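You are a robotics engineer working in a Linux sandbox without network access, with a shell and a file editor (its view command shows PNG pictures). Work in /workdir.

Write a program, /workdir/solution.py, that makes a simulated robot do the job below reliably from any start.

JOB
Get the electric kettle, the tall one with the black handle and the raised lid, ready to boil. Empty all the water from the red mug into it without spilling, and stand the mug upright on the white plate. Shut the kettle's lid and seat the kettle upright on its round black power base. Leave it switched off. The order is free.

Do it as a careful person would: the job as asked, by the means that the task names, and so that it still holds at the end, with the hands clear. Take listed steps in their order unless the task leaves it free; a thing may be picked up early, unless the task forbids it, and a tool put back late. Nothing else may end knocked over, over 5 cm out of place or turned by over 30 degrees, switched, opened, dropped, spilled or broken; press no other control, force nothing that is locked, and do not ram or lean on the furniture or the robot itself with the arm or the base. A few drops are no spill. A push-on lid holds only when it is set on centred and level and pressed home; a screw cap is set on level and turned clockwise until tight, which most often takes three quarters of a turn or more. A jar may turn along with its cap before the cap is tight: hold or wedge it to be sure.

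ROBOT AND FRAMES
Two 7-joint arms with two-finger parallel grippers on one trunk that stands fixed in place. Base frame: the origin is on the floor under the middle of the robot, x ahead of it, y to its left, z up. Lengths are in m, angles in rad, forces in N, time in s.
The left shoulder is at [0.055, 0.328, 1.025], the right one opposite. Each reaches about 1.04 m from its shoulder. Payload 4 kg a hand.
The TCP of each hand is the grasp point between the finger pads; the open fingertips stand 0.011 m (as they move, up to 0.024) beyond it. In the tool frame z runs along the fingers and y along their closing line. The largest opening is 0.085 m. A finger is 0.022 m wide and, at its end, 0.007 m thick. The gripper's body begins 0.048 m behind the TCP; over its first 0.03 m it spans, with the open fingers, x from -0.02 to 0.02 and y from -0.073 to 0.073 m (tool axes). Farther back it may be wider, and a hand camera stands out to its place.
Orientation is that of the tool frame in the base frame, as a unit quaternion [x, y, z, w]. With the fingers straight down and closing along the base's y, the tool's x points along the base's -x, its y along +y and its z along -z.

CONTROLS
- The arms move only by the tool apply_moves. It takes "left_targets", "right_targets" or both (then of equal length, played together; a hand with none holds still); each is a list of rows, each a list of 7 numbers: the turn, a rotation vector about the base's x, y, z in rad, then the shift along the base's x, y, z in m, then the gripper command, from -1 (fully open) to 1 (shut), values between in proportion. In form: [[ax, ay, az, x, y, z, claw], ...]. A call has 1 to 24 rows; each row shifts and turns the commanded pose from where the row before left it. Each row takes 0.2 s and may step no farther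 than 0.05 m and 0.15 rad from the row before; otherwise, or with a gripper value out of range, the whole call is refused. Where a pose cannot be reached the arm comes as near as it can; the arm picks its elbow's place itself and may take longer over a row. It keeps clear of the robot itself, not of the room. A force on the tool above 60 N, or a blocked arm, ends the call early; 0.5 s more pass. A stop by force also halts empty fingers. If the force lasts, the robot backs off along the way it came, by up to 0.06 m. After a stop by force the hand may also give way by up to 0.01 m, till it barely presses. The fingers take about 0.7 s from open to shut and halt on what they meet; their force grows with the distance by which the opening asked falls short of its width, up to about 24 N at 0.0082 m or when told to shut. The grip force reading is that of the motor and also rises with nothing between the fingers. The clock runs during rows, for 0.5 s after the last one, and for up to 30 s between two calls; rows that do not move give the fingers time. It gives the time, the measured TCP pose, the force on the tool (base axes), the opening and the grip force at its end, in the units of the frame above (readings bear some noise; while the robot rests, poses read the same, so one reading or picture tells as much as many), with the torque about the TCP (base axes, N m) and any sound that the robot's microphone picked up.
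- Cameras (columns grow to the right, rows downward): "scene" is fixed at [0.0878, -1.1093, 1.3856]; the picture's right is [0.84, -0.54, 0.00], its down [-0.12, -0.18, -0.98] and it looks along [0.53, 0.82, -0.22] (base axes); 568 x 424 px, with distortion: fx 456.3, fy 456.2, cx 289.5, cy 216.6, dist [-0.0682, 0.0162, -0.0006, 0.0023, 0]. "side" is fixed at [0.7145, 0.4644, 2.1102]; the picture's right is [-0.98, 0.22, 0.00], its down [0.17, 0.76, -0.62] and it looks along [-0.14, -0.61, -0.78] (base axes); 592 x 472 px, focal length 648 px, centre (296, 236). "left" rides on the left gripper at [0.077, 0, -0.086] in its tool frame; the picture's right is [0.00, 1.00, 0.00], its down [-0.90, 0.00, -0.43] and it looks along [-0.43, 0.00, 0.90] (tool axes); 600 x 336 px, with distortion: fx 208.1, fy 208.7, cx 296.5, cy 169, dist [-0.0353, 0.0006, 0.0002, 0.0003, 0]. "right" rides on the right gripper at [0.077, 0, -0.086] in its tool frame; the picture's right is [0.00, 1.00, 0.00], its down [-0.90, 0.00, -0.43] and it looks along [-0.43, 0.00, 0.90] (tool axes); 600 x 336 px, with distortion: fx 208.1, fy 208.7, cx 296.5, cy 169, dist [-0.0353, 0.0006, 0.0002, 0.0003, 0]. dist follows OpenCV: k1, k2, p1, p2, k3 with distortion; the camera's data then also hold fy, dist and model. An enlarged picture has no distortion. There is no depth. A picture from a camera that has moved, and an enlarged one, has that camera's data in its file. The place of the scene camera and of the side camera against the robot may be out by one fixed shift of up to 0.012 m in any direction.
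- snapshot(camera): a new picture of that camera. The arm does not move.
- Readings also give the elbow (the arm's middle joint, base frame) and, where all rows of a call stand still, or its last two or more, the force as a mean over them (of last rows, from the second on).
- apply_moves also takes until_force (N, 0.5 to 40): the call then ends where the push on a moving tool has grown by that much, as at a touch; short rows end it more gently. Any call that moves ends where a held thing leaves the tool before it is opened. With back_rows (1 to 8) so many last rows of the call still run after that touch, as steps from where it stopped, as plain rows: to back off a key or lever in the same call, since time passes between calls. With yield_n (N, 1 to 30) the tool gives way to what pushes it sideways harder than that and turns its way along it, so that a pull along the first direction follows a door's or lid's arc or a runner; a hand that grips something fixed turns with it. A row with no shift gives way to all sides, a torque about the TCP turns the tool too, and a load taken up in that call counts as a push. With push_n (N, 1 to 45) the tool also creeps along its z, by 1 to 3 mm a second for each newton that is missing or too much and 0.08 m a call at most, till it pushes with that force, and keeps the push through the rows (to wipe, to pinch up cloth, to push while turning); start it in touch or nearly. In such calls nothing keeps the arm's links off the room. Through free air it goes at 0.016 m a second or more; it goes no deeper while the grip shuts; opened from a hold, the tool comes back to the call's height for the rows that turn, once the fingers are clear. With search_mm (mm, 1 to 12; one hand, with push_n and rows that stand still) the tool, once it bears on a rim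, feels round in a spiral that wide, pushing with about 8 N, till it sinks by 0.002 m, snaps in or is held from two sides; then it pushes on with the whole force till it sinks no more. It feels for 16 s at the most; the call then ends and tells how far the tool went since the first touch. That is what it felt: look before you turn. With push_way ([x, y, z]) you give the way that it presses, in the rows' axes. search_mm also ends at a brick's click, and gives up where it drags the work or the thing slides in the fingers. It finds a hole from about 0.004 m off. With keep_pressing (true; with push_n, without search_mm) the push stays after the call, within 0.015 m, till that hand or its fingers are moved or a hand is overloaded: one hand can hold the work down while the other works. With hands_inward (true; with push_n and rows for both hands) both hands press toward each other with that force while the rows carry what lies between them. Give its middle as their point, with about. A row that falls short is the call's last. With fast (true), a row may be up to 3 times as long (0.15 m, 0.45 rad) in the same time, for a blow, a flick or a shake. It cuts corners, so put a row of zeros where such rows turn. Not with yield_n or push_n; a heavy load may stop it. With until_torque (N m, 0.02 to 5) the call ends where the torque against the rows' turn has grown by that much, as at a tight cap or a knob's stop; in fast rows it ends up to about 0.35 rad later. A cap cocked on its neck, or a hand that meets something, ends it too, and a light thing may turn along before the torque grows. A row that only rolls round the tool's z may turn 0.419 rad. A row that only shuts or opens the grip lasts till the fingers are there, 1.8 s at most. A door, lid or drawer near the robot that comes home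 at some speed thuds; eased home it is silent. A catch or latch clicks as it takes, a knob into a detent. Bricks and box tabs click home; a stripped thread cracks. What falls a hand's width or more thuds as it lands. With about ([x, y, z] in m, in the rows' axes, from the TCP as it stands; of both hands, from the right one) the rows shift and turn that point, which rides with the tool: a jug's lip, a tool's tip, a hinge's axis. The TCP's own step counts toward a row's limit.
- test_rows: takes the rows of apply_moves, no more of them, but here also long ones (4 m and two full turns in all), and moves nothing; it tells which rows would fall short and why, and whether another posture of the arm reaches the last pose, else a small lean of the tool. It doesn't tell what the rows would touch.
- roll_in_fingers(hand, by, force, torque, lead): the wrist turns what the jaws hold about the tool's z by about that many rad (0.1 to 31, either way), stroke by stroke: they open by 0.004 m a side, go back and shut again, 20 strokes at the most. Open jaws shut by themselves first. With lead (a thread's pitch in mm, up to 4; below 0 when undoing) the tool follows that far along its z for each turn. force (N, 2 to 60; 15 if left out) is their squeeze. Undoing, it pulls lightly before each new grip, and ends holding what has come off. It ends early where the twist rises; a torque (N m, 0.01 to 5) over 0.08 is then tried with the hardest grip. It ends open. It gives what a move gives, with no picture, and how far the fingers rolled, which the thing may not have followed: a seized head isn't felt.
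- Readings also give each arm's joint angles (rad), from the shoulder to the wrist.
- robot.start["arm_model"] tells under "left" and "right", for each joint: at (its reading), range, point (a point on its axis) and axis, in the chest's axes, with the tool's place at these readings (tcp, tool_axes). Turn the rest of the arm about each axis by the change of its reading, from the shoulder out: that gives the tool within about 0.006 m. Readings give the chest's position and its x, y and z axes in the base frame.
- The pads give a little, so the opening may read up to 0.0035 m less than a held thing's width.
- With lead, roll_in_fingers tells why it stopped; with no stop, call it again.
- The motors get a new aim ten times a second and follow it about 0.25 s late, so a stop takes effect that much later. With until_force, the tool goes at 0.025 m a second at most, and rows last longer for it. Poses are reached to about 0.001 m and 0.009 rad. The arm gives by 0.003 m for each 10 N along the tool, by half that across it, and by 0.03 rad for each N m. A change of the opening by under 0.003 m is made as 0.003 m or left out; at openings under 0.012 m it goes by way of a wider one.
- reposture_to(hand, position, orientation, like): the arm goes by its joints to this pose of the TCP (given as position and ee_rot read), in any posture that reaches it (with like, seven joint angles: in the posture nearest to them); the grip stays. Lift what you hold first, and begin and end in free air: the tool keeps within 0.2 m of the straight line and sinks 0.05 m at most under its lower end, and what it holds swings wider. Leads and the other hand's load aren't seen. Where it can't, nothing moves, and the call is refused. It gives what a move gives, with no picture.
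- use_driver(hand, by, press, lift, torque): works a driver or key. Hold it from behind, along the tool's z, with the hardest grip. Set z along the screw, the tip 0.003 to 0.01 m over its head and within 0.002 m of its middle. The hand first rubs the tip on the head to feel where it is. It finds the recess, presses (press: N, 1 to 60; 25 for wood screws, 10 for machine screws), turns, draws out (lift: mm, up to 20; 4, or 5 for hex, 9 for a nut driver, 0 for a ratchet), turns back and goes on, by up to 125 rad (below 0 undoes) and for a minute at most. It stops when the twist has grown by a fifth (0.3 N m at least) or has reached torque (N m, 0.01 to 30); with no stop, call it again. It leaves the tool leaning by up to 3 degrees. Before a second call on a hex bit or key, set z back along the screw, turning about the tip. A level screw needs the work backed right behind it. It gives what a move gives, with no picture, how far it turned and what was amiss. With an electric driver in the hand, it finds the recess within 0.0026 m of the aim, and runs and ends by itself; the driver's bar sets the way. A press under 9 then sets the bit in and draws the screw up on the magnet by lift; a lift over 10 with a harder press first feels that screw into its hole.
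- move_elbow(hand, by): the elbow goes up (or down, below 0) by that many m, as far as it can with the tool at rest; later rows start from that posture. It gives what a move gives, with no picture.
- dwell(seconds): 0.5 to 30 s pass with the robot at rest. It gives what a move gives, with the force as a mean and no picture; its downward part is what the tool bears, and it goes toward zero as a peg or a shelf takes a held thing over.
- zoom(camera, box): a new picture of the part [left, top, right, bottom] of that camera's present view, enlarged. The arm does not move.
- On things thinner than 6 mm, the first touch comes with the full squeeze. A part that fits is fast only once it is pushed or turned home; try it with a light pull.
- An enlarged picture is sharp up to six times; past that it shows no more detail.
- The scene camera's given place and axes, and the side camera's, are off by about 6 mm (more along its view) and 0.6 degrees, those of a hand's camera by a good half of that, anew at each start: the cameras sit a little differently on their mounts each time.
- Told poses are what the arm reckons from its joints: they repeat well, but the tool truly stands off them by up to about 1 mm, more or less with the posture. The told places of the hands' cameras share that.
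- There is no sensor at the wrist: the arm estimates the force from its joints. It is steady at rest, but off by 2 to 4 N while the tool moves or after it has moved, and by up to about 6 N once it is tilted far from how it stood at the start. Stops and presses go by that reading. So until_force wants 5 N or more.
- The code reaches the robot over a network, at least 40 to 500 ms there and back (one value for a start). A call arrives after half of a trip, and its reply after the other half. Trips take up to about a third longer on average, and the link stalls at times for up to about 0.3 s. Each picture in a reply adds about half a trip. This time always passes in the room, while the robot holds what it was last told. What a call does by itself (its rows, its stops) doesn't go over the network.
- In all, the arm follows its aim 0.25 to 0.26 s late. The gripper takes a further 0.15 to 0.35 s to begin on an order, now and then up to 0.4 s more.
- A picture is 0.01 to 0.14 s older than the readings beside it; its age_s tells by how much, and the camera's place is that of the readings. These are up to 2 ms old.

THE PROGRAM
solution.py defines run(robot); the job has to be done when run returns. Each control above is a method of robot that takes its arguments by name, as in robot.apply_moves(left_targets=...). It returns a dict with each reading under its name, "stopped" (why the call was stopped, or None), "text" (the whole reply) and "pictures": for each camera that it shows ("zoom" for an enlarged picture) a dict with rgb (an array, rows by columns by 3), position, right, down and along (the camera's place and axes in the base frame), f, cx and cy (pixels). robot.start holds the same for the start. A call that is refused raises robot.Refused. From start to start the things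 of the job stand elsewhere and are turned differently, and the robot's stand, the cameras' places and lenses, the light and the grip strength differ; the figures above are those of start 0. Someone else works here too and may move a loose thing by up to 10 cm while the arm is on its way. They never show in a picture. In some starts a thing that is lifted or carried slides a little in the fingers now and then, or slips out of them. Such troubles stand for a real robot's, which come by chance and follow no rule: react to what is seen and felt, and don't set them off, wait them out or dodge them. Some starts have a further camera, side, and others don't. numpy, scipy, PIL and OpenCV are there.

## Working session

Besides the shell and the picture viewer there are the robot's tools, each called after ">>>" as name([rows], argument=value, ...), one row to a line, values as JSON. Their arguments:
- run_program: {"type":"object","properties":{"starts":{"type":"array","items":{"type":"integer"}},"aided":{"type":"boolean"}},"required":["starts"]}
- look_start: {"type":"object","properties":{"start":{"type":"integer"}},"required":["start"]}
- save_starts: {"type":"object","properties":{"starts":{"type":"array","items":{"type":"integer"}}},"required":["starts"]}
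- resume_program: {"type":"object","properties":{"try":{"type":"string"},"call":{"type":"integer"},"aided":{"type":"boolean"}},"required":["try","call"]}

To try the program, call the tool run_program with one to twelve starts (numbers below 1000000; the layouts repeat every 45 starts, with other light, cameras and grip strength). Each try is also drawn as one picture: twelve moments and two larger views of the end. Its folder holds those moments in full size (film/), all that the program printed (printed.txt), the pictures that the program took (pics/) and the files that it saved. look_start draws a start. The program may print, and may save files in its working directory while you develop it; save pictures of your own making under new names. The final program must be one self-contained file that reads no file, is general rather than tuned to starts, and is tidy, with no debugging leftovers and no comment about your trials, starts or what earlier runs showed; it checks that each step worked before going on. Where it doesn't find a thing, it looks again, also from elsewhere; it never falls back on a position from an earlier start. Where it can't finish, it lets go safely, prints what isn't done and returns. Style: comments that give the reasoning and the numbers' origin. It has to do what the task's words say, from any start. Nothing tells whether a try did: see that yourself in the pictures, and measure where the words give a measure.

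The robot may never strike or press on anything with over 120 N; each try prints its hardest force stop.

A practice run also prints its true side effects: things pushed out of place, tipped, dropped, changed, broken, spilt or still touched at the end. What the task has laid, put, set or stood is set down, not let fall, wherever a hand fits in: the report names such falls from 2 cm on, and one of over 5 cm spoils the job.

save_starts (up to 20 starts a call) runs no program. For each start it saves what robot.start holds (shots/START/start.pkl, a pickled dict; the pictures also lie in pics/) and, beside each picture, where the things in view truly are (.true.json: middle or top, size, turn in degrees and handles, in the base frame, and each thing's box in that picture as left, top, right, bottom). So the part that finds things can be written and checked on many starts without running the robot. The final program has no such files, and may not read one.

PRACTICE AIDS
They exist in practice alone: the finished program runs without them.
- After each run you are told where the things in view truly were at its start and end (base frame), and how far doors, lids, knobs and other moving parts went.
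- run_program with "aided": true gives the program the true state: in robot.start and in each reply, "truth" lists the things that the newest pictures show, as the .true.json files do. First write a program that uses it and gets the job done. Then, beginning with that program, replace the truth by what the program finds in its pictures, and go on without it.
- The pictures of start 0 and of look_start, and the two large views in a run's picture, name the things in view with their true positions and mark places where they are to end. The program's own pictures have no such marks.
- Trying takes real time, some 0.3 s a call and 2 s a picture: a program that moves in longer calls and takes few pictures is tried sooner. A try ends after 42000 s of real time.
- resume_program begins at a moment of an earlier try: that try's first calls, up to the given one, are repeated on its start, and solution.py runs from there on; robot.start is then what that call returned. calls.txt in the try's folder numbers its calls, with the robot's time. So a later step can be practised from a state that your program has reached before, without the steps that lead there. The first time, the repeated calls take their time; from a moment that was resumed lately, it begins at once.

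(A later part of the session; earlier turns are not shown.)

```bash
cd /workdir && cat src/h_handling.py src/i_job.py
```

```text
# ---------------------------------------------------------------- handling things

class Retry(Exception):
    """Something was not as expected; the step begins anew after a fresh look."""


# Two rounds of looking: for each stop, the lookouts that the hands go to.
ROUNDS = [[{"right": 0, "left": 0}, {"right": 1}, {"right": 2, "left": 0}],
          [{"right": 3, "left": 1}, {"right": 4, "left": 2}, {"right": 1, "left": 0}]]
EASY = 1.5  # a plan that costs less is not worth turning anything for


class Handling:
    """Moves that check themselves: getting about, taking, carrying and setting down."""

    def __init__(self, robot):
        self.arms = self.right, self.left = Arm(robot, "right"), Arm(robot, "left")
        self.things = self.mug, self.kettle, self.plate, self.base = Mug(), Kettle(), Plate(), Base()
        self.planner = Planner(self.arms, self.things)
        self.eyes = Eyes(robot, self.arms, self.things)
        self.missing = list(self.things)
        self.grip = self.gap = None  # the tool in the frame of the thing last taken, and the opening before
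        self.trail = []  # the tool's poses since then

    # Looking

    def find(self):
        """Looks for the missing things from one lookout after another."""
        for stops in ROUNDS:
            self.eyes.hunt(self.missing)
            for stop in stops:
                arms = [arm for arm in self.arms[::-1] if arm.side in stop]
                for arm in arms:
                    if not arm.load:
                        self.post(arm, stop[arm.side])
                self.eyes.glance([self.eyes.hands[arm] for arm in arms])
            if len(self.missing) == len(self.things):
                self.eyes.calibrate()
            self.missing = [thing for thing in self.missing if not self.eyes.identify(thing)]
            if not self.missing:
                return
        raise Failed(f"the {self.missing[0].name} was not found")

    def see(self, *things, spin=False):
        for thing in things:
            if not self.eyes.look(thing, spin):
                self.missing.append(thing)
                raise Retry(f"the {thing.name} is not to be seen")

    def check_unmoved(self, planned, shift):
        for thing, before in planned.items():
            if not alike(before, thing.pose, shift, 12 * DEG):
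                raise Retry(f"the {thing.name} has moved")

    def watch(self, arm):
        """Sees how the load hangs; if need be the other hand looks from elsewhere."""
        seen = self.eyes.look(arm.load)
        other = self.other(arm)
        for number in (1, 2):
            seen = seen or self.post(other, number) and self.eyes.look(arm.load)
        self.post(other)
        if not seen:
            raise Retry(f"the {arm.load.name} is not seen in the hand")

    # Getting about

    def other(self, arm):
        return self.left if arm is self.right else self.right

    def travel(self, arm, goal, angles=None):
        """From one high pose to another: straight if that ends in the posture wanted, else by the joints."""
        path = line(arm.pose, goal, 12)
        postures, slack = arm.chain.follow(arm.angles[None], path[None])
        direct = slack[0] > 0.1 and (angles is None or np.abs(postures[0, -1] - angles).max() < 0.8)
        if direct and arm.can_follow(path) and not arm.move(goal, step=0.04, turn=0.13) and arm.at(goal):
            return True
        if angles is None:
            angles = arm.chain.postures(goal)[0]
        if arm.reposture(angles, goal):
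            return True
        for way in ([goal], [raised(arm, aimed(arm.chain.shoulder + [0.4, 0, 0], 0, 50 * DEG)), goal]):
            path = route([arm.pose, *way], [8] * len(way))[1:]
            if arm.can_follow(path) and not arm.move(path):
                arm.reposture(angles, goal)
                return arm.at(goal)
        return False

    def post(self, arm, number=0):
        goal = LOOKOUTS[arm.side][number]
        return arm.at(goal) or self.travel(arm, goal)

    def go(self, arm, path, **options):
        """Moves along a path. A load bends the arm a little, so the end need only be near."""
        stopped = arm.move(path, **options)
        if stopped or not alike(arm.pose, np.reshape(path, (-1, 4, 4))[-1], 0.025 if arm.load else 0.008, 0.15):
            raise Retry(stopped or "the arm fell short")

    def begin(self, plans):
        """Takes the arm down the first leg of the best plan that the robot itself can follow."""
        planned = {thing: thing.pose for thing in (self.mug, self.kettle)}
        for plan in plans[:8]:
            arm = plan.arm
            self.post(self.other(arm))
            if self.travel(arm, plan.paths[0][0], plan.angles) and arm.can_follow(np.concatenate(plan.paths)):
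                arm.set_gap(plan.gap)
                for thing in planned:
                    self.eyes.look(thing)
                self.check_unmoved(planned, 0.012)
                self.go(arm, plan.paths[0])
                return plan
        raise Retry("no way found for the arm")

    def confirmed(self, plans):
        """The best plan from the arm's present posture that the robot itself can follow."""
        return next((plan for plan in plans[:12] if plan.arm.can_follow(np.concatenate(plan.paths))), None)

    def withdraw(self, arm):
        """Takes an empty hand out from between the things and up."""
        if origin(arm.pose)[2] < HIGH - 0.02:
            plan = self.confirmed(self.planner.exits(arm))
            clear = plan.paths[0][-1] if plan else backed(arm.pose, BACK)
            arm.move(clear, step=0.012)
            arm.move(raised(arm, clear))

    # Taking and setting down

    def take(self, plans, grasps):
        """Goes in for a grasp in stages, following small shifts of the thing, and shuts the fingers."""
        thing, planned = grasps.thing, grasps.thing.pose
        plan = self.begin(plans)
        arm, self.grip, self.gap = plan.arm, inverse(planned) @ plan.paths[1][-1], grasps.gap
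        for short, options in ((0.045, {"step": 0.012}), (0, {"step": 0.005, "until_force": 9})):
            self.see(thing, spin=short > 0)
            self.check_unmoved({thing: planned}, 0.015)
            self.go(arm, backed(thing.pose @ self.grip, short), **options)
        arm.set_gap(0)
        if abs(arm.gap - grasps.width) > 0.007:
            arm.set_gap(grasps.gap)
            raise Retry(f"the fingers missed the {thing.name}")
        arm.load, arm.hold, self.trail = thing, inverse(arm.pose) @ thing.pose, []
        return plan

    def carry(self, arm, frames, step=0.015, turn=0.06):
        """Takes the load through these poses, and looks at it."""
        self.go(arm, frames @ inverse(arm.hold), step=step, turn=turn)
        self.watch(arm)

    def lift(self, arm):
        """Raises the load a little at a time, since it sags as it takes its weight, till it hangs free."""
        thing = arm.load
        floor = thing.bottom(thing.pose)
        for _ in range(5):
            self.carry(arm, thing.at_height(thing.carried(thing.pose), floor + thing.RISE), step=0.005)
            if thing.bottom(thing.pose) > floor + thing.RISE / 2 and alike(thing.pose, thing.carried(thing.pose), 1, 0.07):
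                return
        raise Retry(f"the {thing.name} does not hang free")

    def convey(self, arm, uses, target):
        """Takes the load through the first three legs of a carry; gives its poses for the fourth."""
        plan = self.confirmed(self.planner.go_on(arm, uses))
        if not plan:
            self.put_back(arm)
            raise Retry("no way found to carry it on")
        load, hold, aim = arm.load, arm.hold, target.pose
        for path in plan.paths[:3]:
            self.trail.append(arm.pose)
            self.carry(arm, path @ hold)
            if target is self.base and norm((load.place - target.place)[:2]) < 0.17:
                self.eyes.peek(target)  # the kettle hides most of it
            else:
                self.see(target)
            self.check_unmoved({target: aim}, 0.01)
            if not alike(hold, arm.hold, 0.012, 8 * DEG):
                raise Retry(f"the {load.name} has slid in the fingers")
        return target.pose @ inverse(aim) @ plan.paths[3] @ hold

    def set_down(self, arm, seat):
        """Lands the load's lowest point, lets the load tip level about it, and opens once it stands."""
        thing = arm.load
        rest = seat @ standing([0, 0, 0], yaw_of(thing.pose))
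        self.carry(arm, shifted(thing.landing(thing.carried(thing.pose), rest), 0.012 * UP), step=0.006)
        landed = thing.landing(thing.pose, rest) @ inverse(arm.hold)
        level = shifted(landed, origin(rest @ inverse(arm.hold)) - origin(landed))
        # The arm springs back by up to 1 mm for each N that it is relieved of.
        path = [shifted(landed, 0.005 * UP), landed, level, shifted(level, -0.03 * UP)]
        if not arm.move(path, step=0.003, until_force=thing.WEIGHT + 4):
            raise Retry(f"the {thing.name} met nothing to stand on")
        self.release(arm)

    def release(self, arm):
        """Opens, centres the fingers on what they held, so that they do not hook it, and goes away."""
        thing, arm.load = arm.load, None
        arm.set_gap(self.gap)
        if self.eyes.look(thing) and alike(arm.pose, thing.pose @ self.grip, 0.04, 0.6):
            arm.move(thing.pose @ self.grip, step=0.005, turn=0.05, until_force=8)
        self.withdraw(arm)

    def put_back(self, arm):
        """Takes the load back the way it came, sets it down there and lets go."""
        if self.trail:
            arm.move(shifted(np.array(self.trail[::-1]), 0.01 * UP), step=0.015, turn=0.06)
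        arm.move(shifted(arm.pose, -0.1 * UP), step=0.004, until_force=arm.load.WEIGHT + 4)
        self.release(arm)

    def recover(self):
        """Brings the hands into a state from which a step can begin."""
        for arm in self.arms:
            if arm.load and arm.gap < 0.004 and not self.eyes.look(arm.load):
                self.missing.append(arm.load)
                arm.load = None
            if not arm.load:
                self.withdraw(arm)

    # Turning vessels to where the arm can work with them

    def grasps_to_turn(self, thing):
        return self.planner.by_body() if thing is self.mug else self.planner.by_handle(thing)

    def swivel_plans(self, thing, yaw):
        """Plans for either arm that turn a thing on the spot a good deal nearer to a yaw."""
        grasps = self.grasps_to_turn(thing)
        uses = self.planner.swivels(grasps, yaw)
        return sorted((plan for arm in self.arms for plan in self.planner.fetch(arm, grasps, uses)),
                      key=lambda plan: plan.cost) if uses else []

    def swivel(self, thing, plans):
        before = thing.pose
        plan = self.take(plans, self.grasps_to_turn(thing))
        arm = plan.arm
        arm.move(thing.pose @ inverse(before) @ plan.paths[2], step=0.012, turn=0.07)
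        self.release(arm)
        self.see(thing)

    def cost_if_turned(self, planning, yaws):
        before = {thing: thing.pose for thing in yaws}
        for thing, yaw in yaws.items():
            thing.pose = thing.pose @ standing([0, 0, 0], yaw - yaw_of(thing.pose))
        plans = planning()
        for thing, frame in before.items():
            thing.pose = frame
        return plans[0].cost if plans else np.inf

    def arranged(self, planning, aims):
        """The plans for a step, after turning vessels toward some of their aims if that is worth it."""
        for _ in range(5):
            plans = planning()
            least, chosen = plans[0].cost if plans else np.inf, None
            if least < EASY:
                break
            options = [[None] + [(thing, yaw, found) for yaw in np.array(yaws) * DEG
                                 for found in [self.swivel_plans(thing, yaw)] if found] for thing, yaws in aims.items()]
            mixes = [[turn for turn in mix if turn] for mix in product(*options)][1:]
            efforts = [sum(1 + found[0].cost / 2 for _, _, found in mix) for mix in mixes]
            for effort, mix in sorted(zip(efforts, mixes), key=lambda pair: pair[0]):
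                if effort < least - 0.3:
                    cost = effort + self.cost_if_turned(planning, {thing: yaw for thing, yaw, _ in mix})
                    least, chosen = min((least, chosen), (cost, mix), key=lambda pair: pair[0])
            if not chosen:
                break
            thing, _, found = chosen[0]
            self.swivel(thing, found)
        else:
            plans = planning()
        return plans

    def pick_up(self, thing, uses, aims):
        """Has the right hand hold a vessel in a way that lets it go on; it may do so already."""
        if self.right.load is not thing:
            self.see(*self.things)
            grasps, sag = self.planner.by_handle(thing), thing.sagged(thing.SAG)
            self.take(self.arranged(lambda: self.planner.fetch(self.right, grasps, uses, sag), aims), grasps)
            self.lift(self.right)


# ---------------------------------------------------------------- the job

class Job(Handling):
    """The four steps. Each can be begun anew at any point, and ends with a check of its result."""

    def empty_mug(self):
        arm, mug = self.right, self.mug
        # With its handle at these yaws the mug suits the right hand, and the raised lid is out of the way.
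        self.pick_up(mug, self.planner.pours, {self.kettle: [110, 60, 160, -30], mug: [-50, 180]})
        tilting = self.convey(arm, self.planner.pours, self.kettle)
        upright = mug.carried(mug.pose)
        try:
            # The mug may sag further as it tips, so each stretch is aimed anew.
            for stretch in (tilting[:4], tilting[4:], tilting[-1:]):
                self.carry(arm, stretch, turn=0.04)
            arm.rest(1.5)
            if tilt_of(mug.pose) < POUR - 8 * DEG:
                raise Retry("the mug was not tipped far enough")
        finally:
            done = tilting[tilt_of(tilting) < tilt_of(mug.pose)]
            arm.move(np.concatenate([done[::-1], upright[None]]) @ inverse(arm.hold), step=0.02, turn=0.09)

    def stands_on(self, thing, dish, offset, tilt):
        self.see(thing)
        self.eyes.peek(dish)
        on_seat = inverse(dish.seat()) @ thing.pose
        return norm(origin(on_seat)[:2]) < offset and tilt_of(on_seat) < tilt

    def mug_placed(self):
        return self.stands_on(self.mug, self.plate, 0.03, 9 * DEG)

    def kettle_seated(self):
        return self.stands_on(self.kettle, self.base, 0.008, 9 * DEG)

    def deliver(self, thing, dish, aims, done):
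        if self.right.load or not done():
            uses = self.planner.deliveries(thing, dish)
            self.pick_up(thing, uses, {thing: aims})
            self.convey(self.right, uses, dish)
            self.set_down(self.right, dish.seat())
            if not done():
                raise Retry(f"the {thing.name} does not stand well on the {dish.name}")

    def place_mug(self):
        self.deliver(self.mug, self.plate, [-50, 180], self.mug_placed)

    def seat_kettle(self):
        self.deliver(self.kettle, self.base, [110, 80, -50], self.kettle_seated)

    def reach_lid(self, moves):
        """Brings shut fingers to the start of a move at the lid; gives the arm and the legs that remain."""
        def planning():
            plans = moves(self.right)
            if not plans or plans[0].cost > EASY:
                plans = sorted(plans + moves(self.left), key=lambda plan: plan.cost)
            return plans

        plans = self.arranged(planning, {self.kettle: [110, 180, -90]})
        planned = self.kettle.pose
        plan = self.begin(plans)
        self.see(self.kettle)
        self.check_unmoved({self.kettle: planned}, 0.012)
        return plan.arm, [shifted(path, self.kettle.place - origin(planned)) for path in plan.paths[1:]]

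    def shut_lid(self):
        self.see(self.kettle, self.mug)
        if self.eyes.lid_raised():
            arm, (push, away) = self.reach_lid(self.planner.nudges)
            self.go(arm, push, step=0.008)
            self.go(arm, away)
            if self.eyes.lid_raised():
                raise Retry("the lid stayed up")
        arm, (down, away) = self.reach_lid(self.planner.presses)
        arm.heard, strokes = "", 0
        touched = arm.move([down[0], shifted(down[-1], -0.012 * UP)], step=0.004, until_force=6)
        # Each stroke adds about 4 N. The stiffest catch takes 40 N; one that is home already stays silent.
        while touched and "click" not in arm.heard and arm.force[2] < 45 and strokes < 14:
            arm.play([[0, 0, 0, 0, 0, -0.004, arm.claw]])
            strokes += 1
        latched = "click" in arm.heard or arm.force[2] >= 45
        arm.move(shifted(arm.pose, (0.01 + 0.004 * strokes) * UP), step=0.01)
        arm.move(away)
        if not latched or self.eyes.lid_raised():
            raise Retry("the lid did not latch")

    def attempt(self, step):
        for _ in range(12):
            try:
                if self.missing:
                    self.find()
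                return step()
            except Retry as trouble:
                reason = str(trouble)
                self.recover()
        raise Failed(reason)

    def work(self, open_steps):
        """Does the steps, striking each from the list; then sees that all still holds with the hands clear."""
        for arm in self.arms:
            arm.move(raised(arm, arm.pose), step=0.04)
        while open_steps:
            self.attempt(open_steps[0])
            del open_steps[0]
        for step in (self.place_mug, self.seat_kettle):
            open_steps.append(step)
            self.post(self.right)
            self.attempt(step)
            open_steps.clear()


def run(robot):
    job = Job(robot)
    open_steps = [job.empty_mug, job.place_mug, job.shut_lid, job.seat_kettle]
    try:
        job.work(open_steps)
        print("Done: mug emptied and on the plate, lid shut, kettle on its base.")
    except (Failed, robot.Refused) as reason:
        print(f"Not done: {', '.join(step.__name__.replace('_', ' ') for step in open_steps)} ({reason}).")
        for arm in job.arms:
            if arm.load:
                job.put_back(arm)
```

```bash
cd /workdir && cat src/e_camera.py src/f_fit.py src/g_eyes.py
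```

```text
# ---------------------------------------------------------------- the cameras

class View:
    """One picture, with the camera's told pose and the spheres that cover the arms at that time."""

    def __init__(self, camera, picture, blockers):
        self.camera, self.blockers = camera, blockers
        axes = np.transpose([picture[axis] for axis in ("right", "down", "along")])
        self.told = pose(picture["position"], Rotation.from_matrix(axes).as_rotvec())
        self.focal = np.array([picture["f"], picture.get("fy", picture["f"])])
        self.centre = np.array([picture["cx"], picture["cy"]])
        self.distortion = picture.get("dist", np.zeros(5))
        self.rgb = np.asarray(picture["rgb"], np.float32)
        self.size = np.array(self.rgb.shape[1::-1])

    @property
    def pose(self):
        return self.told @ pose(self.camera.error[:3], self.camera.error[3:])

    def project(self, points, frame=None):
        """Pixels of points in the base frame; points behind the camera land far outside."""
        frame = self.pose if frame is None else frame
        local = (points - origin(frame)) @ frame[:3, :3]
        x, y = np.moveaxis(np.clip(local[..., :2] / np.maximum(local[..., 2:], 1e-6), -2.2, 2.2), -1, 0)
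        k1, k2, p1, p2, k3 = self.distortion
        r2 = x * x + y * y
        gain = 1 + r2 * (k1 + r2 * (k2 + r2 * k3))
        bent = [x * gain + 2 * p1 * x * y + p2 * (r2 + 2 * x * x), y * gain + p1 * (r2 + 2 * y * y) + 2 * p2 * x * y]
        return self.centre + self.focal * np.stack(bent, -1)

    def contains(self, pixels, margin=2):
        return ((pixels > margin) & (pixels < self.size - 1 - margin)).all(-1)

    def colours(self, points):
        """The picture's colours at a table of points."""
        pixels = self.project(points).astype(np.float32)
        return cv2.remap(self.rgb, pixels, None, cv2.INTER_LINEAR, borderMode=cv2.BORDER_REPLICATE)


def unblocked(points, eye, blockers):
    """Which points the eye sees past the spheres; those that hold the eye itself do not count."""
    centres, radii = blockers[:, :3] - eye, blockers[:, 3]
    rays = unit(points - eye)
    along = np.clip(rays @ centres.T, 0, norm(points - eye)[:, None])
    hit = norm(centres) ** 2 - 2 * along * (rays @ centres.T) + along ** 2 < (radii + 0.002) ** 2
    return ~(hit & (norm(centres) > radii + 0.01)).any(1)


class Camera:
    """A camera on a hand or in the room, with the error of its told pose as far as that is known."""

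    def __init__(self, robot, name, arms):
        self.robot, self.name, self.arms = robot, name, arms
        self.arm = next((arm for arm in arms if arm.side == name), None)
        self.error = np.zeros(6)  # a shift and a turn, in its own axes
        # The spreads of that error are those that the robot's description gives.
        self.spread = np.array([2, 2, 4, 5, 5, 5] if self.arm else [9, 9, 12, 10, 10, 10]) / 1000
        self.trusted = self.arm is not None
        self.first = View(self, robot.start["pictures"][name], np.zeros((0, 4)))
        self.mount = inverse(self.arm.pose) @ self.first.told if self.arm else self.first.told

    @property
    def pose(self):
        told = self.arm.pose @ self.mount if self.arm else self.mount
        return told @ pose(self.error[:3], self.error[3:])

    def blockers(self):
        return np.vstack([arm.hull() for arm in self.arms])

    def wide(self):
        return View(self, self.robot.snapshot(camera=self.name)["pictures"][self.name], self.blockers())

    def close_up(self, points, margin):
        """An enlarged picture of these points and of a margin round them."""
        frame, size = self.pose, self.first.size
        pixels = self.first.project(points, frame)
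        margin = margin * self.first.focal / norm(points - origin(frame)).min()
        low, high = np.maximum(pixels.min(0) - margin, 0), np.minimum(pixels.max(0) + margin, size)
        half = size / 2 * np.clip(((high - low) / size).max(), 1 / 6, 1)  # past six times it shows no more
        middle = np.clip((low + high) / 2, half, size - half)
        box = np.rint(np.r_[middle - half, middle + half]).astype(int).tolist()
        return View(self, self.robot.zoom(camera=self.name, box=box)["pictures"]["zoom"], self.blockers())


# ---------------------------------------------------------------- fitting shapes to pictures

DEPTHS = np.cumsum(np.linspace(0.003, 0.014, 32))  # where a ray is probed, out to 0.27 m
SLOTS = np.arange(-24, 25)  # the places at which a picture is read across an edge


def visible_edges(thing, things, eye, blockers):
    """A thing's edges that show from a place: points, the way across them in the picture, cues."""
    rows = placed(thing.edges(apply(inverse(thing.pose), eye[None])[0]), thing.pose)
    rows = rows[unblocked(rows[:, :3], eye, blockers)]
    points, rays = rows[:, :3], unit(eye - rows[:, :3])
    across = np.cross(rows[:, 3:6], rays)
    end_on = norm(across) < 0.3
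    across = unit(across) * np.sign(np.einsum("ij,ij->i", across, rows[:, 6:9]))[:, None]
    probes = rays[:, None] * np.minimum(DEPTHS, norm(eye - points)[:, None])[..., None]
    sunk = np.minimum(thing.distance(points), 0) - 0.0012  # the solid is a little fuller than the thing
    shown = ~end_on & (thing.distance(points[:, None] + probes).min(1) > sunk)
    outline = shown & (rows[:, 10] > 0)
    beside = (points + 0.003 * across)[outline, None] + rays[outline, None] * np.r_[DEPTHS[:18], -DEPTHS[:18]][:, None]
    shown[outline] = thing.distance(beside).min(1) > 0
    for other in things:
        if other is not thing and other.pose is not None:
            nearest = np.einsum("ij,ij->i", other.middle - points, rays)[:, None]
            near = shown & (norm(points + nearest * rays - other.middle) < other.REACH)
            depths = np.clip(nearest + np.linspace(-1, 1, 48) * other.REACH, 0.01, norm(eye - points)[:, None])
            shown[near] = other.distance(points[near, None] + rays[near, None] * depths[near, :, None]).min(1) > 0.001
    return points[shown], across[shown], rows[shown, 9].astype(int)


class Scan:
    """How strongly a picture shows an edge at each distance across each expected edge of a thing."""

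    def __init__(self, view, thing, things, reach):
        self.view, self.thing = view, thing
        eye = origin(view.pose)
        points, across, cues = visible_edges(thing, things, eye, view.blockers)
        inside = view.contains(view.project(points), 4)
        self.points, self.across, self.cues = points[inside], across[inside], cues[inside]
        self.pixel = norm(view.project(self.points + 0.001 * self.across) - view.project(self.points)) ** -1 * 0.001
        self.step = np.maximum(0.6 * self.pixel, reach / 20)
        self.strength = np.zeros((len(self.points), len(SLOTS) - 2))
        if len(self.points):
            ladder = self.points[:, None] + (self.across * self.step[:, None])[:, None] * SLOTS[:, None]
            # Three readings side by side average out the worktop's speckle.
            along = 0.0015 * unit(np.cross(self.across, eye - self.points))[:, None]
            colours = sum(view.colours(ladder + side * along) for side in (-1, 0, 1)) / 3
            change = colours[:, 2:] - colours[:, :-2]
            change /= 25 + cv2.blur(colours.mean(2), (17, 1))[:, 1:-1, None]
            signed = np.einsum("nsc,nc->ns", change, CUES[self.cues])
            self.strength = np.where((self.cues == ANY)[:, None], norm(change) / 2, np.maximum(signed, 0))

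    def slopes(self, pivot):
        """How far each edge moves across itself with a shift, and a turn about the pivot."""
        return np.hstack([self.across, np.cross(self.points - pivot, self.across)])

    def peaks(self, reach):
        """For each edge the likeliest offset, and how clearly (0 to 1) an edge shows there."""
        left, middle, right = self.strength[:, :-2], self.strength[:, 1:-1], self.strength[:, 2:]
        offsets = SLOTS[2:-2] * self.step[:, None]
        clear = np.where((middle >= left) & (middle > right), middle ** 2 / (middle ** 2 + 0.1 ** 2), 0)
        merit = np.sqrt(middle) * clear * np.exp(-0.5 * (offsets / (reach + self.pixel[:, None])) ** 2)
        best = np.arange(len(merit)), merit.argmax(1)
        vertex = (right - left)[best] / (4 * middle - 2 * left - 2 * right + 1e-9)[best]
        return offsets[best] + np.clip(vertex, -0.5, 0.5) * self.step, clear[best]


def twisted(frame, pivot, twist):
    return shifted(turned(frame, pivot, twist[3:]), twist[:3])


def search(sightings, things, pivot, spread, tries=1000):
    """The twist, within about the given spreads, that lays most edges on seen ones, and its score."""
    reach = min(2 * (spread[:3].max() + 0.07 * spread[3:].max()), 0.035)
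    scans = [Scan(view, thing, things, reach) for view, thing in sightings]
    slopes = np.vstack([scan.slopes(pivot) / scan.step[:, None] for scan in scans]).astype(np.float32)
    if len(slopes) < 10:
        return np.zeros(6), 0
    strength = np.vstack([scan.strength for scan in scans])
    votes = strength ** 2 / (strength ** 2 + 0.15 ** 2)
    votes = np.pad(votes - votes.mean(1, keepdims=True), ((0, 0), (1, 1)))
    random, best = np.random.default_rng(0), np.zeros((1, 6))
    for size, blur in ((1, 2.0), (0.4, 1.4), (0.2, 1.0), (0.1, 0.7)):
        table = cv2.GaussianBlur(votes, (13, 1), blur)
        twists = best[random.integers(len(best), size=tries)] + size * spread * random.standard_normal((tries, 6))
        twists[:len(best)] = best
        slots = np.clip(twists.astype(np.float32) @ slopes.T + 0.5 - SLOTS[0], 0, len(SLOTS) - 1).astype(int)
        scores = table[np.arange(len(table)), slots].mean(1) - 0.002 * norm(twists / spread) ** 2
        best = twists[np.argsort(-scores)[:12]]
    return best[0], scores.max() * len(table)


def refine(sightings, things, priors, cameras=(), reaches=(0.004, 0.002, 0.001, 0.001)):
    """Moves things, and the given cameras, till the edges match in all sightings (view, thing).

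    priors holds for each thing to be moved where it is expected, a pivot, and the spreads of a
    twist about it. Returns each sighting's scan with its edges' agreement (0 to 1), and each
    thing's remaining uncertainty.
    """
    slots = {item: slice(6 * i, 6 * i + 6) for i, item in enumerate([*priors, *cameras])}
    spreads = np.concatenate([prior.spread for prior in priors.values()] + [camera.spread for camera in cameras])
    for reach in reaches:
        state = np.concatenate([prior.twist_to(thing.pose) for thing, prior in priors.items()]
                               + [camera.error for camera in cameras])
        scans = [Scan(view, thing, things, 2 * reach) for view, thing in sightings]
        slopes = [np.zeros((len(scan.points), len(spreads))) for scan in scans]
        for scan, table in zip(scans, slopes):
            if scan.thing in slots:
                table[:, slots[scan.thing]] = scan.slopes(priors[scan.thing].pivot)
            if scan.view.camera in slots:
                frame = scan.view.pose
                table[:, slots[scan.view.camera]] = -scan.slopes(origin(frame)) @ np.kron(np.eye(2), frame[:3, :3])
        slopes, pixel = np.vstack(slopes), np.concatenate([scan.pixel for scan in scans])
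        offsets, clear = np.hstack([scan.peaks(reach) for scan in scans])
        # Neighbouring edges share their errors, so each counts as if it were four times as rough.
        noise, step = 0.0003 + 0.5 * pixel, np.zeros(len(spreads))
        for tolerance in (reach, reach / 2, reach / 2):
            agreement = clear / (1 + ((offsets - slopes @ step) / (tolerance + pixel)) ** 2) ** 2
            weighted = slopes.T * agreement / (4 * noise) ** 2
            information = weighted @ slopes + np.diag(spreads ** -2.0)
            step = np.linalg.solve(information, weighted @ offsets - state / spreads ** 2)
        for thing, prior in priors.items():
            thing.pose = twisted(thing.pose, prior.pivot, step[slots[thing]])
        for camera in cameras:
            camera.error = camera.error + step[slots[camera]]
    near = np.abs(offsets - slopes @ step) < 0.001 + pixel
    for scan, part in zip(scans, np.split(np.arange(len(near)), np.cumsum([len(scan.points) for scan in scans]))):
        scan.agreement, scan.residual = (clear * near)[part], (offsets - slopes @ step)[part]
    doubt = np.sqrt(np.diag(np.linalg.inv(information)))
    return scans, {thing: doubt[slots[thing]] for thing in priors}


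class Prior(namedtuple("Prior", "pose pivot spread")):
    def twist_to(self, frame):
        moved = apply(frame @ inverse(self.pose), self.pivot[None])[0]
        return np.r_[moved - self.pivot, turn_between(self.pose, frame)]


# ---------------------------------------------------------------- finding the things

# The part of the worktop that is searched: all that the right hand can reach.
CELL = 0.003
GRID = np.stack(np.meshgrid(np.arange(0.25, 1.15, CELL), np.arange(-1.05, 0.45, CELL), COUNTER, indexing="ij"), -1)[:, :, 0]


def mark_votes(view, height, rings, colour):
    """For each place on the worktop, how well a thing's round top shows there, and how much of it could."""
    points = GRID + height * UP
    coarse = points[2::5, 2::5]
    free = unblocked(coarse.reshape(-1, 3), origin(view.pose), view.blockers).reshape(coarse.shape[:2])
    seen = view.contains(view.project(points)) & np.kron(free, np.ones((5, 5), bool))
    colours = view.colours(points)
    grey = colours.mean(2)
    cells = int(1.4 * rings[0][0] / CELL)
    x, y = np.mgrid[-cells:cells + 1, -cells:cells + 1] * CELL
    radii, votes = np.hypot(x, y) + 1e-9, 0
    for radius, cue in rings:
        slopes = np.gradient(cv2.GaussianBlur(colours @ CUES[cue], (3, 3), 0.5)) / (12 + cv2.blur(grey, (7, 7)) / 2)
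        slopes *= seen / (np.hypot(*slopes) + 0.1)
        band = np.exp(-0.5 * ((radii - radius) / 0.002) ** 2)
        band /= band.sum()
        votes = votes + sum(cv2.filter2D(slope, -1, band * way / radii) for slope, way in zip(slopes, (x, y)))
    # Light and dark count against the picture's own middle grey. The mug's red lies round its white inside.
    light = grey / np.median(view.rgb.mean(2)) - 1
    tint = {RED: 8 * (colours[..., 0] / (3 * grey + 10) - 0.47), WHITE: light, DARK: -2 * light}[colour]
    patch, gain = (radii < 1.4 * rings[0][0], 6) if colour == RED else (radii < 0.9 * rings[0][0], 1)
    fill = np.minimum(gain * cv2.filter2D(np.clip(tint, 0, 1) * seen, -1, patch / patch.sum()), 1)
    return cv2.dilate(votes * (0.15 + fill), np.ones((3, 3))), cv2.filter2D(seen.astype(float), -1, band)


def likely_places(votes):
    """The three places that the summed votes of some views favour, the likeliest first."""
    score, places = votes[0] / (1 + votes[1]), []
    for _ in range(3):
        places.append(GRID[np.unravel_index(score.argmax(), score.shape)])
        score[norm(GRID - places[-1]) < 0.04] = -1
    return places


def spreads(across, up=1e-4, tilt=1e-4, yaw=1e-4):
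    return np.array([across, across, up, tilt, tilt, yaw])


def agreement(scans):
    """The share of the expected edges that the pictures show, and how many were expected."""
    values = np.concatenate([scan.agreement for scan in scans] + [[]])
    return values.sum() / max(len(values), 1), len(values)


class Eyes:
    """Keeps the things' poses up to date."""

    SURE = 0.42  # a true fit finds over half of its edges, a false one under a third

    def __init__(self, robot, arms, things):
        self.arms, self.things = arms, things
        self.mug, self.kettle, self.plate, self.base = things
        self.cameras = [Camera(robot, name, arms) for name in robot.start["pictures"]]
        self.hands = {camera.arm: camera for camera in self.cameras if camera.arm}
        self.fingers = [(camera.first, Fingers(arm)) for arm, camera in self.hands.items()]
        refine(self.fingers, [], {}, list(self.hands.values()), (0.005, 0.003, 0.0015, 0.001))
        self.votes, self.sightings = {}, {}

    def trusted(self):
        return [camera for camera in self.cameras if camera.trusted]

    def close_ups(self, thing, cameras, margin):
        """Enlarged pictures of a thing from those cameras that see enough of it."""
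        sightings = []
        for camera in cameras:
            points = visible_edges(thing, self.things, origin(camera.pose), camera.blockers())[0]
            points = points[camera.first.contains(camera.first.project(points, camera.pose))]
            if len(points) >= 25:
                sightings.append((camera.close_up(points, margin), thing))
        return sightings

    def prior(self, thing):
        """How freely a standing thing may lie: the base may rest on its cord, a vessel on either dish."""
        propped = thing is self.base or thing is not self.plate and any(
            norm((thing.place - dish.place)[:2]) < dish.RADIUS + thing.RADIUS - 0.005 for dish in (self.plate, self.base))
        if propped:
            return Prior(thing.pose, thing.place, spreads(0.01, 0.005, 0.07, 0.2))
        place = thing.place * [1, 1, 0] + COUNTER * UP
        return Prior(standing(place, yaw_of(thing.pose)), place, spreads(0.01, 0.0005, 0.003, 0.2))

    def shift(self, thing, sightings, pivot, spread, tries=1000):
        twist, score = search(sightings, self.things, pivot, spread, tries)
        thing.pose = twisted(thing.pose, pivot, twist)
        return score

    def spin(self, thing, sightings):
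        """Tries the handle at every side; the present side is kept unless another is clearly better."""
        before, tried = thing.pose, []
        for turn in np.arange(18) * 20 * DEG:
            thing.pose = before @ standing([0, 0, 0], turn)
            score = self.shift(thing, sightings, thing.place, spreads(0.003, yaw=0.12), 100)
            tried.append((score + 8 * (turn == 0), thing.pose))
        thing.pose = max(tried, key=lambda pair: pair[0])[1]

    def settle(self, thing, sightings, spin=False):
        """Fits a standing thing that is within about 0.03 m of its pose; says whether it is there."""
        for _ in range(3):
            prior = self.prior(thing)
            thing.pose = prior.pose
            self.shift(thing, sightings, prior.pivot, np.minimum(prior.spread, spreads(0.008, 1, 1, 0.08)))
            if norm(thing.place - prior.pivot) < 0.006:
                break
        if spin and thing.HANDLE is not None:
            self.spin(thing, sightings)
        share, count = agreement(refine(sightings, self.things, {thing: self.prior(thing)})[0])
        return share > self.SURE and count > 40

    def follow(self, arm, sightings):
        """Fits a held thing, which may have slid, or sagged about the grip; says whether it is there."""
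        thing, grip, best = arm.load, origin(arm.pose), (0, None)
        expected = arm.pose @ arm.hold
        for sag in np.array([0, 12, 24, -12]) * DEG:
            thing.pose = turned(expected, grip, -sag * expected[:3, 1])
            for spread in (spreads(0.004, 0.006, 0.08, 0.1), spreads(0.002, 0.002, 0.04, 0.04)):
                self.shift(thing, sightings, grip, spread)
            prior = Prior(expected, grip, spreads(0.004, 0.008, 0.15, 0.15))
            share, _ = agreement(refine(sightings, self.things, {thing: prior})[0])
            best = max(best, (share, thing.pose), key=lambda pair: pair[0])
            if share > self.SURE + 0.15:
                break
        thing.pose = best[1] if best[0] > self.SURE else expected
        arm.hold = inverse(arm.pose) @ thing.pose
        return best[0] > self.SURE

    def look(self, thing, spin=False):
        """Updates a thing's pose from where the cameras are; says whether the thing was seen."""
        sightings = self.close_ups(thing, self.trusted(), 0.035)
        for arm in self.arms:
            if arm.load is thing:
                return bool(sightings) and self.follow(arm, sightings)
        before = thing.pose
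        if sightings and self.settle(thing, sightings, spin):
            return True
        self.hunt([thing])
        self.glance(self.trusted())
        if self.identify(thing):
            return True
        thing.pose = before
        return False

    def peek(self, thing):
        """A look at a thing that is mostly hidden: its old pose is the better one unless it has clearly moved."""
        before = thing.pose
        if self.look(thing) and norm(thing.place - origin(before)) < 0.006:
            thing.pose = before

    def lid_raised(self):
        """Looks whether the kettle's lid is up or down, by which of the two has more edges to show."""
        kettle, found = self.kettle, {}
        kettle.lid = Kettle.RAISED
        sightings = self.close_ups(kettle, self.trusted(), 0.035)
        for kettle.lid in (Kettle.RAISED, 0):
            scans = [Scan(view, kettle, self.things, 0.004) for view, _ in sightings]
            found[kettle.lid] = sum((clear * (np.abs(offsets) < 0.003) - 0.4).sum()
                                    for offsets, clear in (scan.peaks(0.002) for scan in scans))
        kettle.lid = max(found, key=found.get)
        return kettle.lid > 0

    # A hunt gathers votes over several views, and close-ups of the favourite places.

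    def hunt(self, things):
        self.votes = {thing: 0 for thing in things}
        self.sightings = {thing: [] for thing in things}

    def glance(self, cameras):
        for view in [camera.wide() for camera in cameras]:
            for thing in self.votes:
                self.votes[thing] = self.votes[thing] + np.array(mark_votes(view, *thing.MARK))
        for thing, votes in self.votes.items():
            thing.pose = standing(likely_places(votes)[0])
        for thing in self.votes:
            self.sightings[thing] += self.close_ups(thing, cameras, 0.06)

    def identify(self, thing):
        """Whether one of the favourite places holds the thing."""
        for rank, place in enumerate(likely_places(self.votes[thing])):
            thing.pose = standing(place)
            sightings = self.close_ups(thing, self.trusted(), 0.06) if rank else self.sightings[thing]
            if sightings:
                self.shift(thing, sightings, place, spreads(0.012))
                if self.settle(thing, sightings, spin=True):
                    return True
        return False

    def calibrate(self):
        """Moves cameras and things till all views agree; then takes in the room's cameras too."""
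        for thing, sightings in self.sightings.items():
            self.shift(thing, sightings, thing.place, spreads(0.012))
            if thing is self.kettle:
                self.spin(thing, sightings)
        sightings = sum(self.sightings.values(), self.fingers)
        refine(sightings, self.things, {thing: self.prior(thing) for thing in self.things},
               list(self.hands.values()), (0.006, 0.004, 0.002, 0.001, 0.001))
        for camera in self.cameras:
            if not camera.arm:
                self.enlist(camera)

    def enlist(self, camera):
        """Finds a room camera's error from the things, whose poses the hands' cameras have given."""
        sightings = [pair for thing in self.things for pair in self.close_ups(thing, [camera], 0.06)]
        if len(sightings) < 3:
            return
        pivot = np.mean([thing.place for thing in self.things], 0)
        twist, _ = search(sightings, self.things, pivot, np.array([0.013] * 3 + [0.008] * 3), 2000)
        seen_from = inverse(camera.mount) @ inverse(twisted(np.eye(4), pivot, twist)) @ camera.pose
        camera.error = np.r_[origin(seen_from), turn_between(np.eye(4), seen_from)]
        scans, _ = refine(sightings, self.things, {}, [camera], (0.004, 0.002, 0.001, 0.001))
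        camera.trusted = agreement(scans)[0] > self.SURE
        for view, thing in sightings if camera.trusted else []:
            self.sightings[thing].append((view, thing))
```

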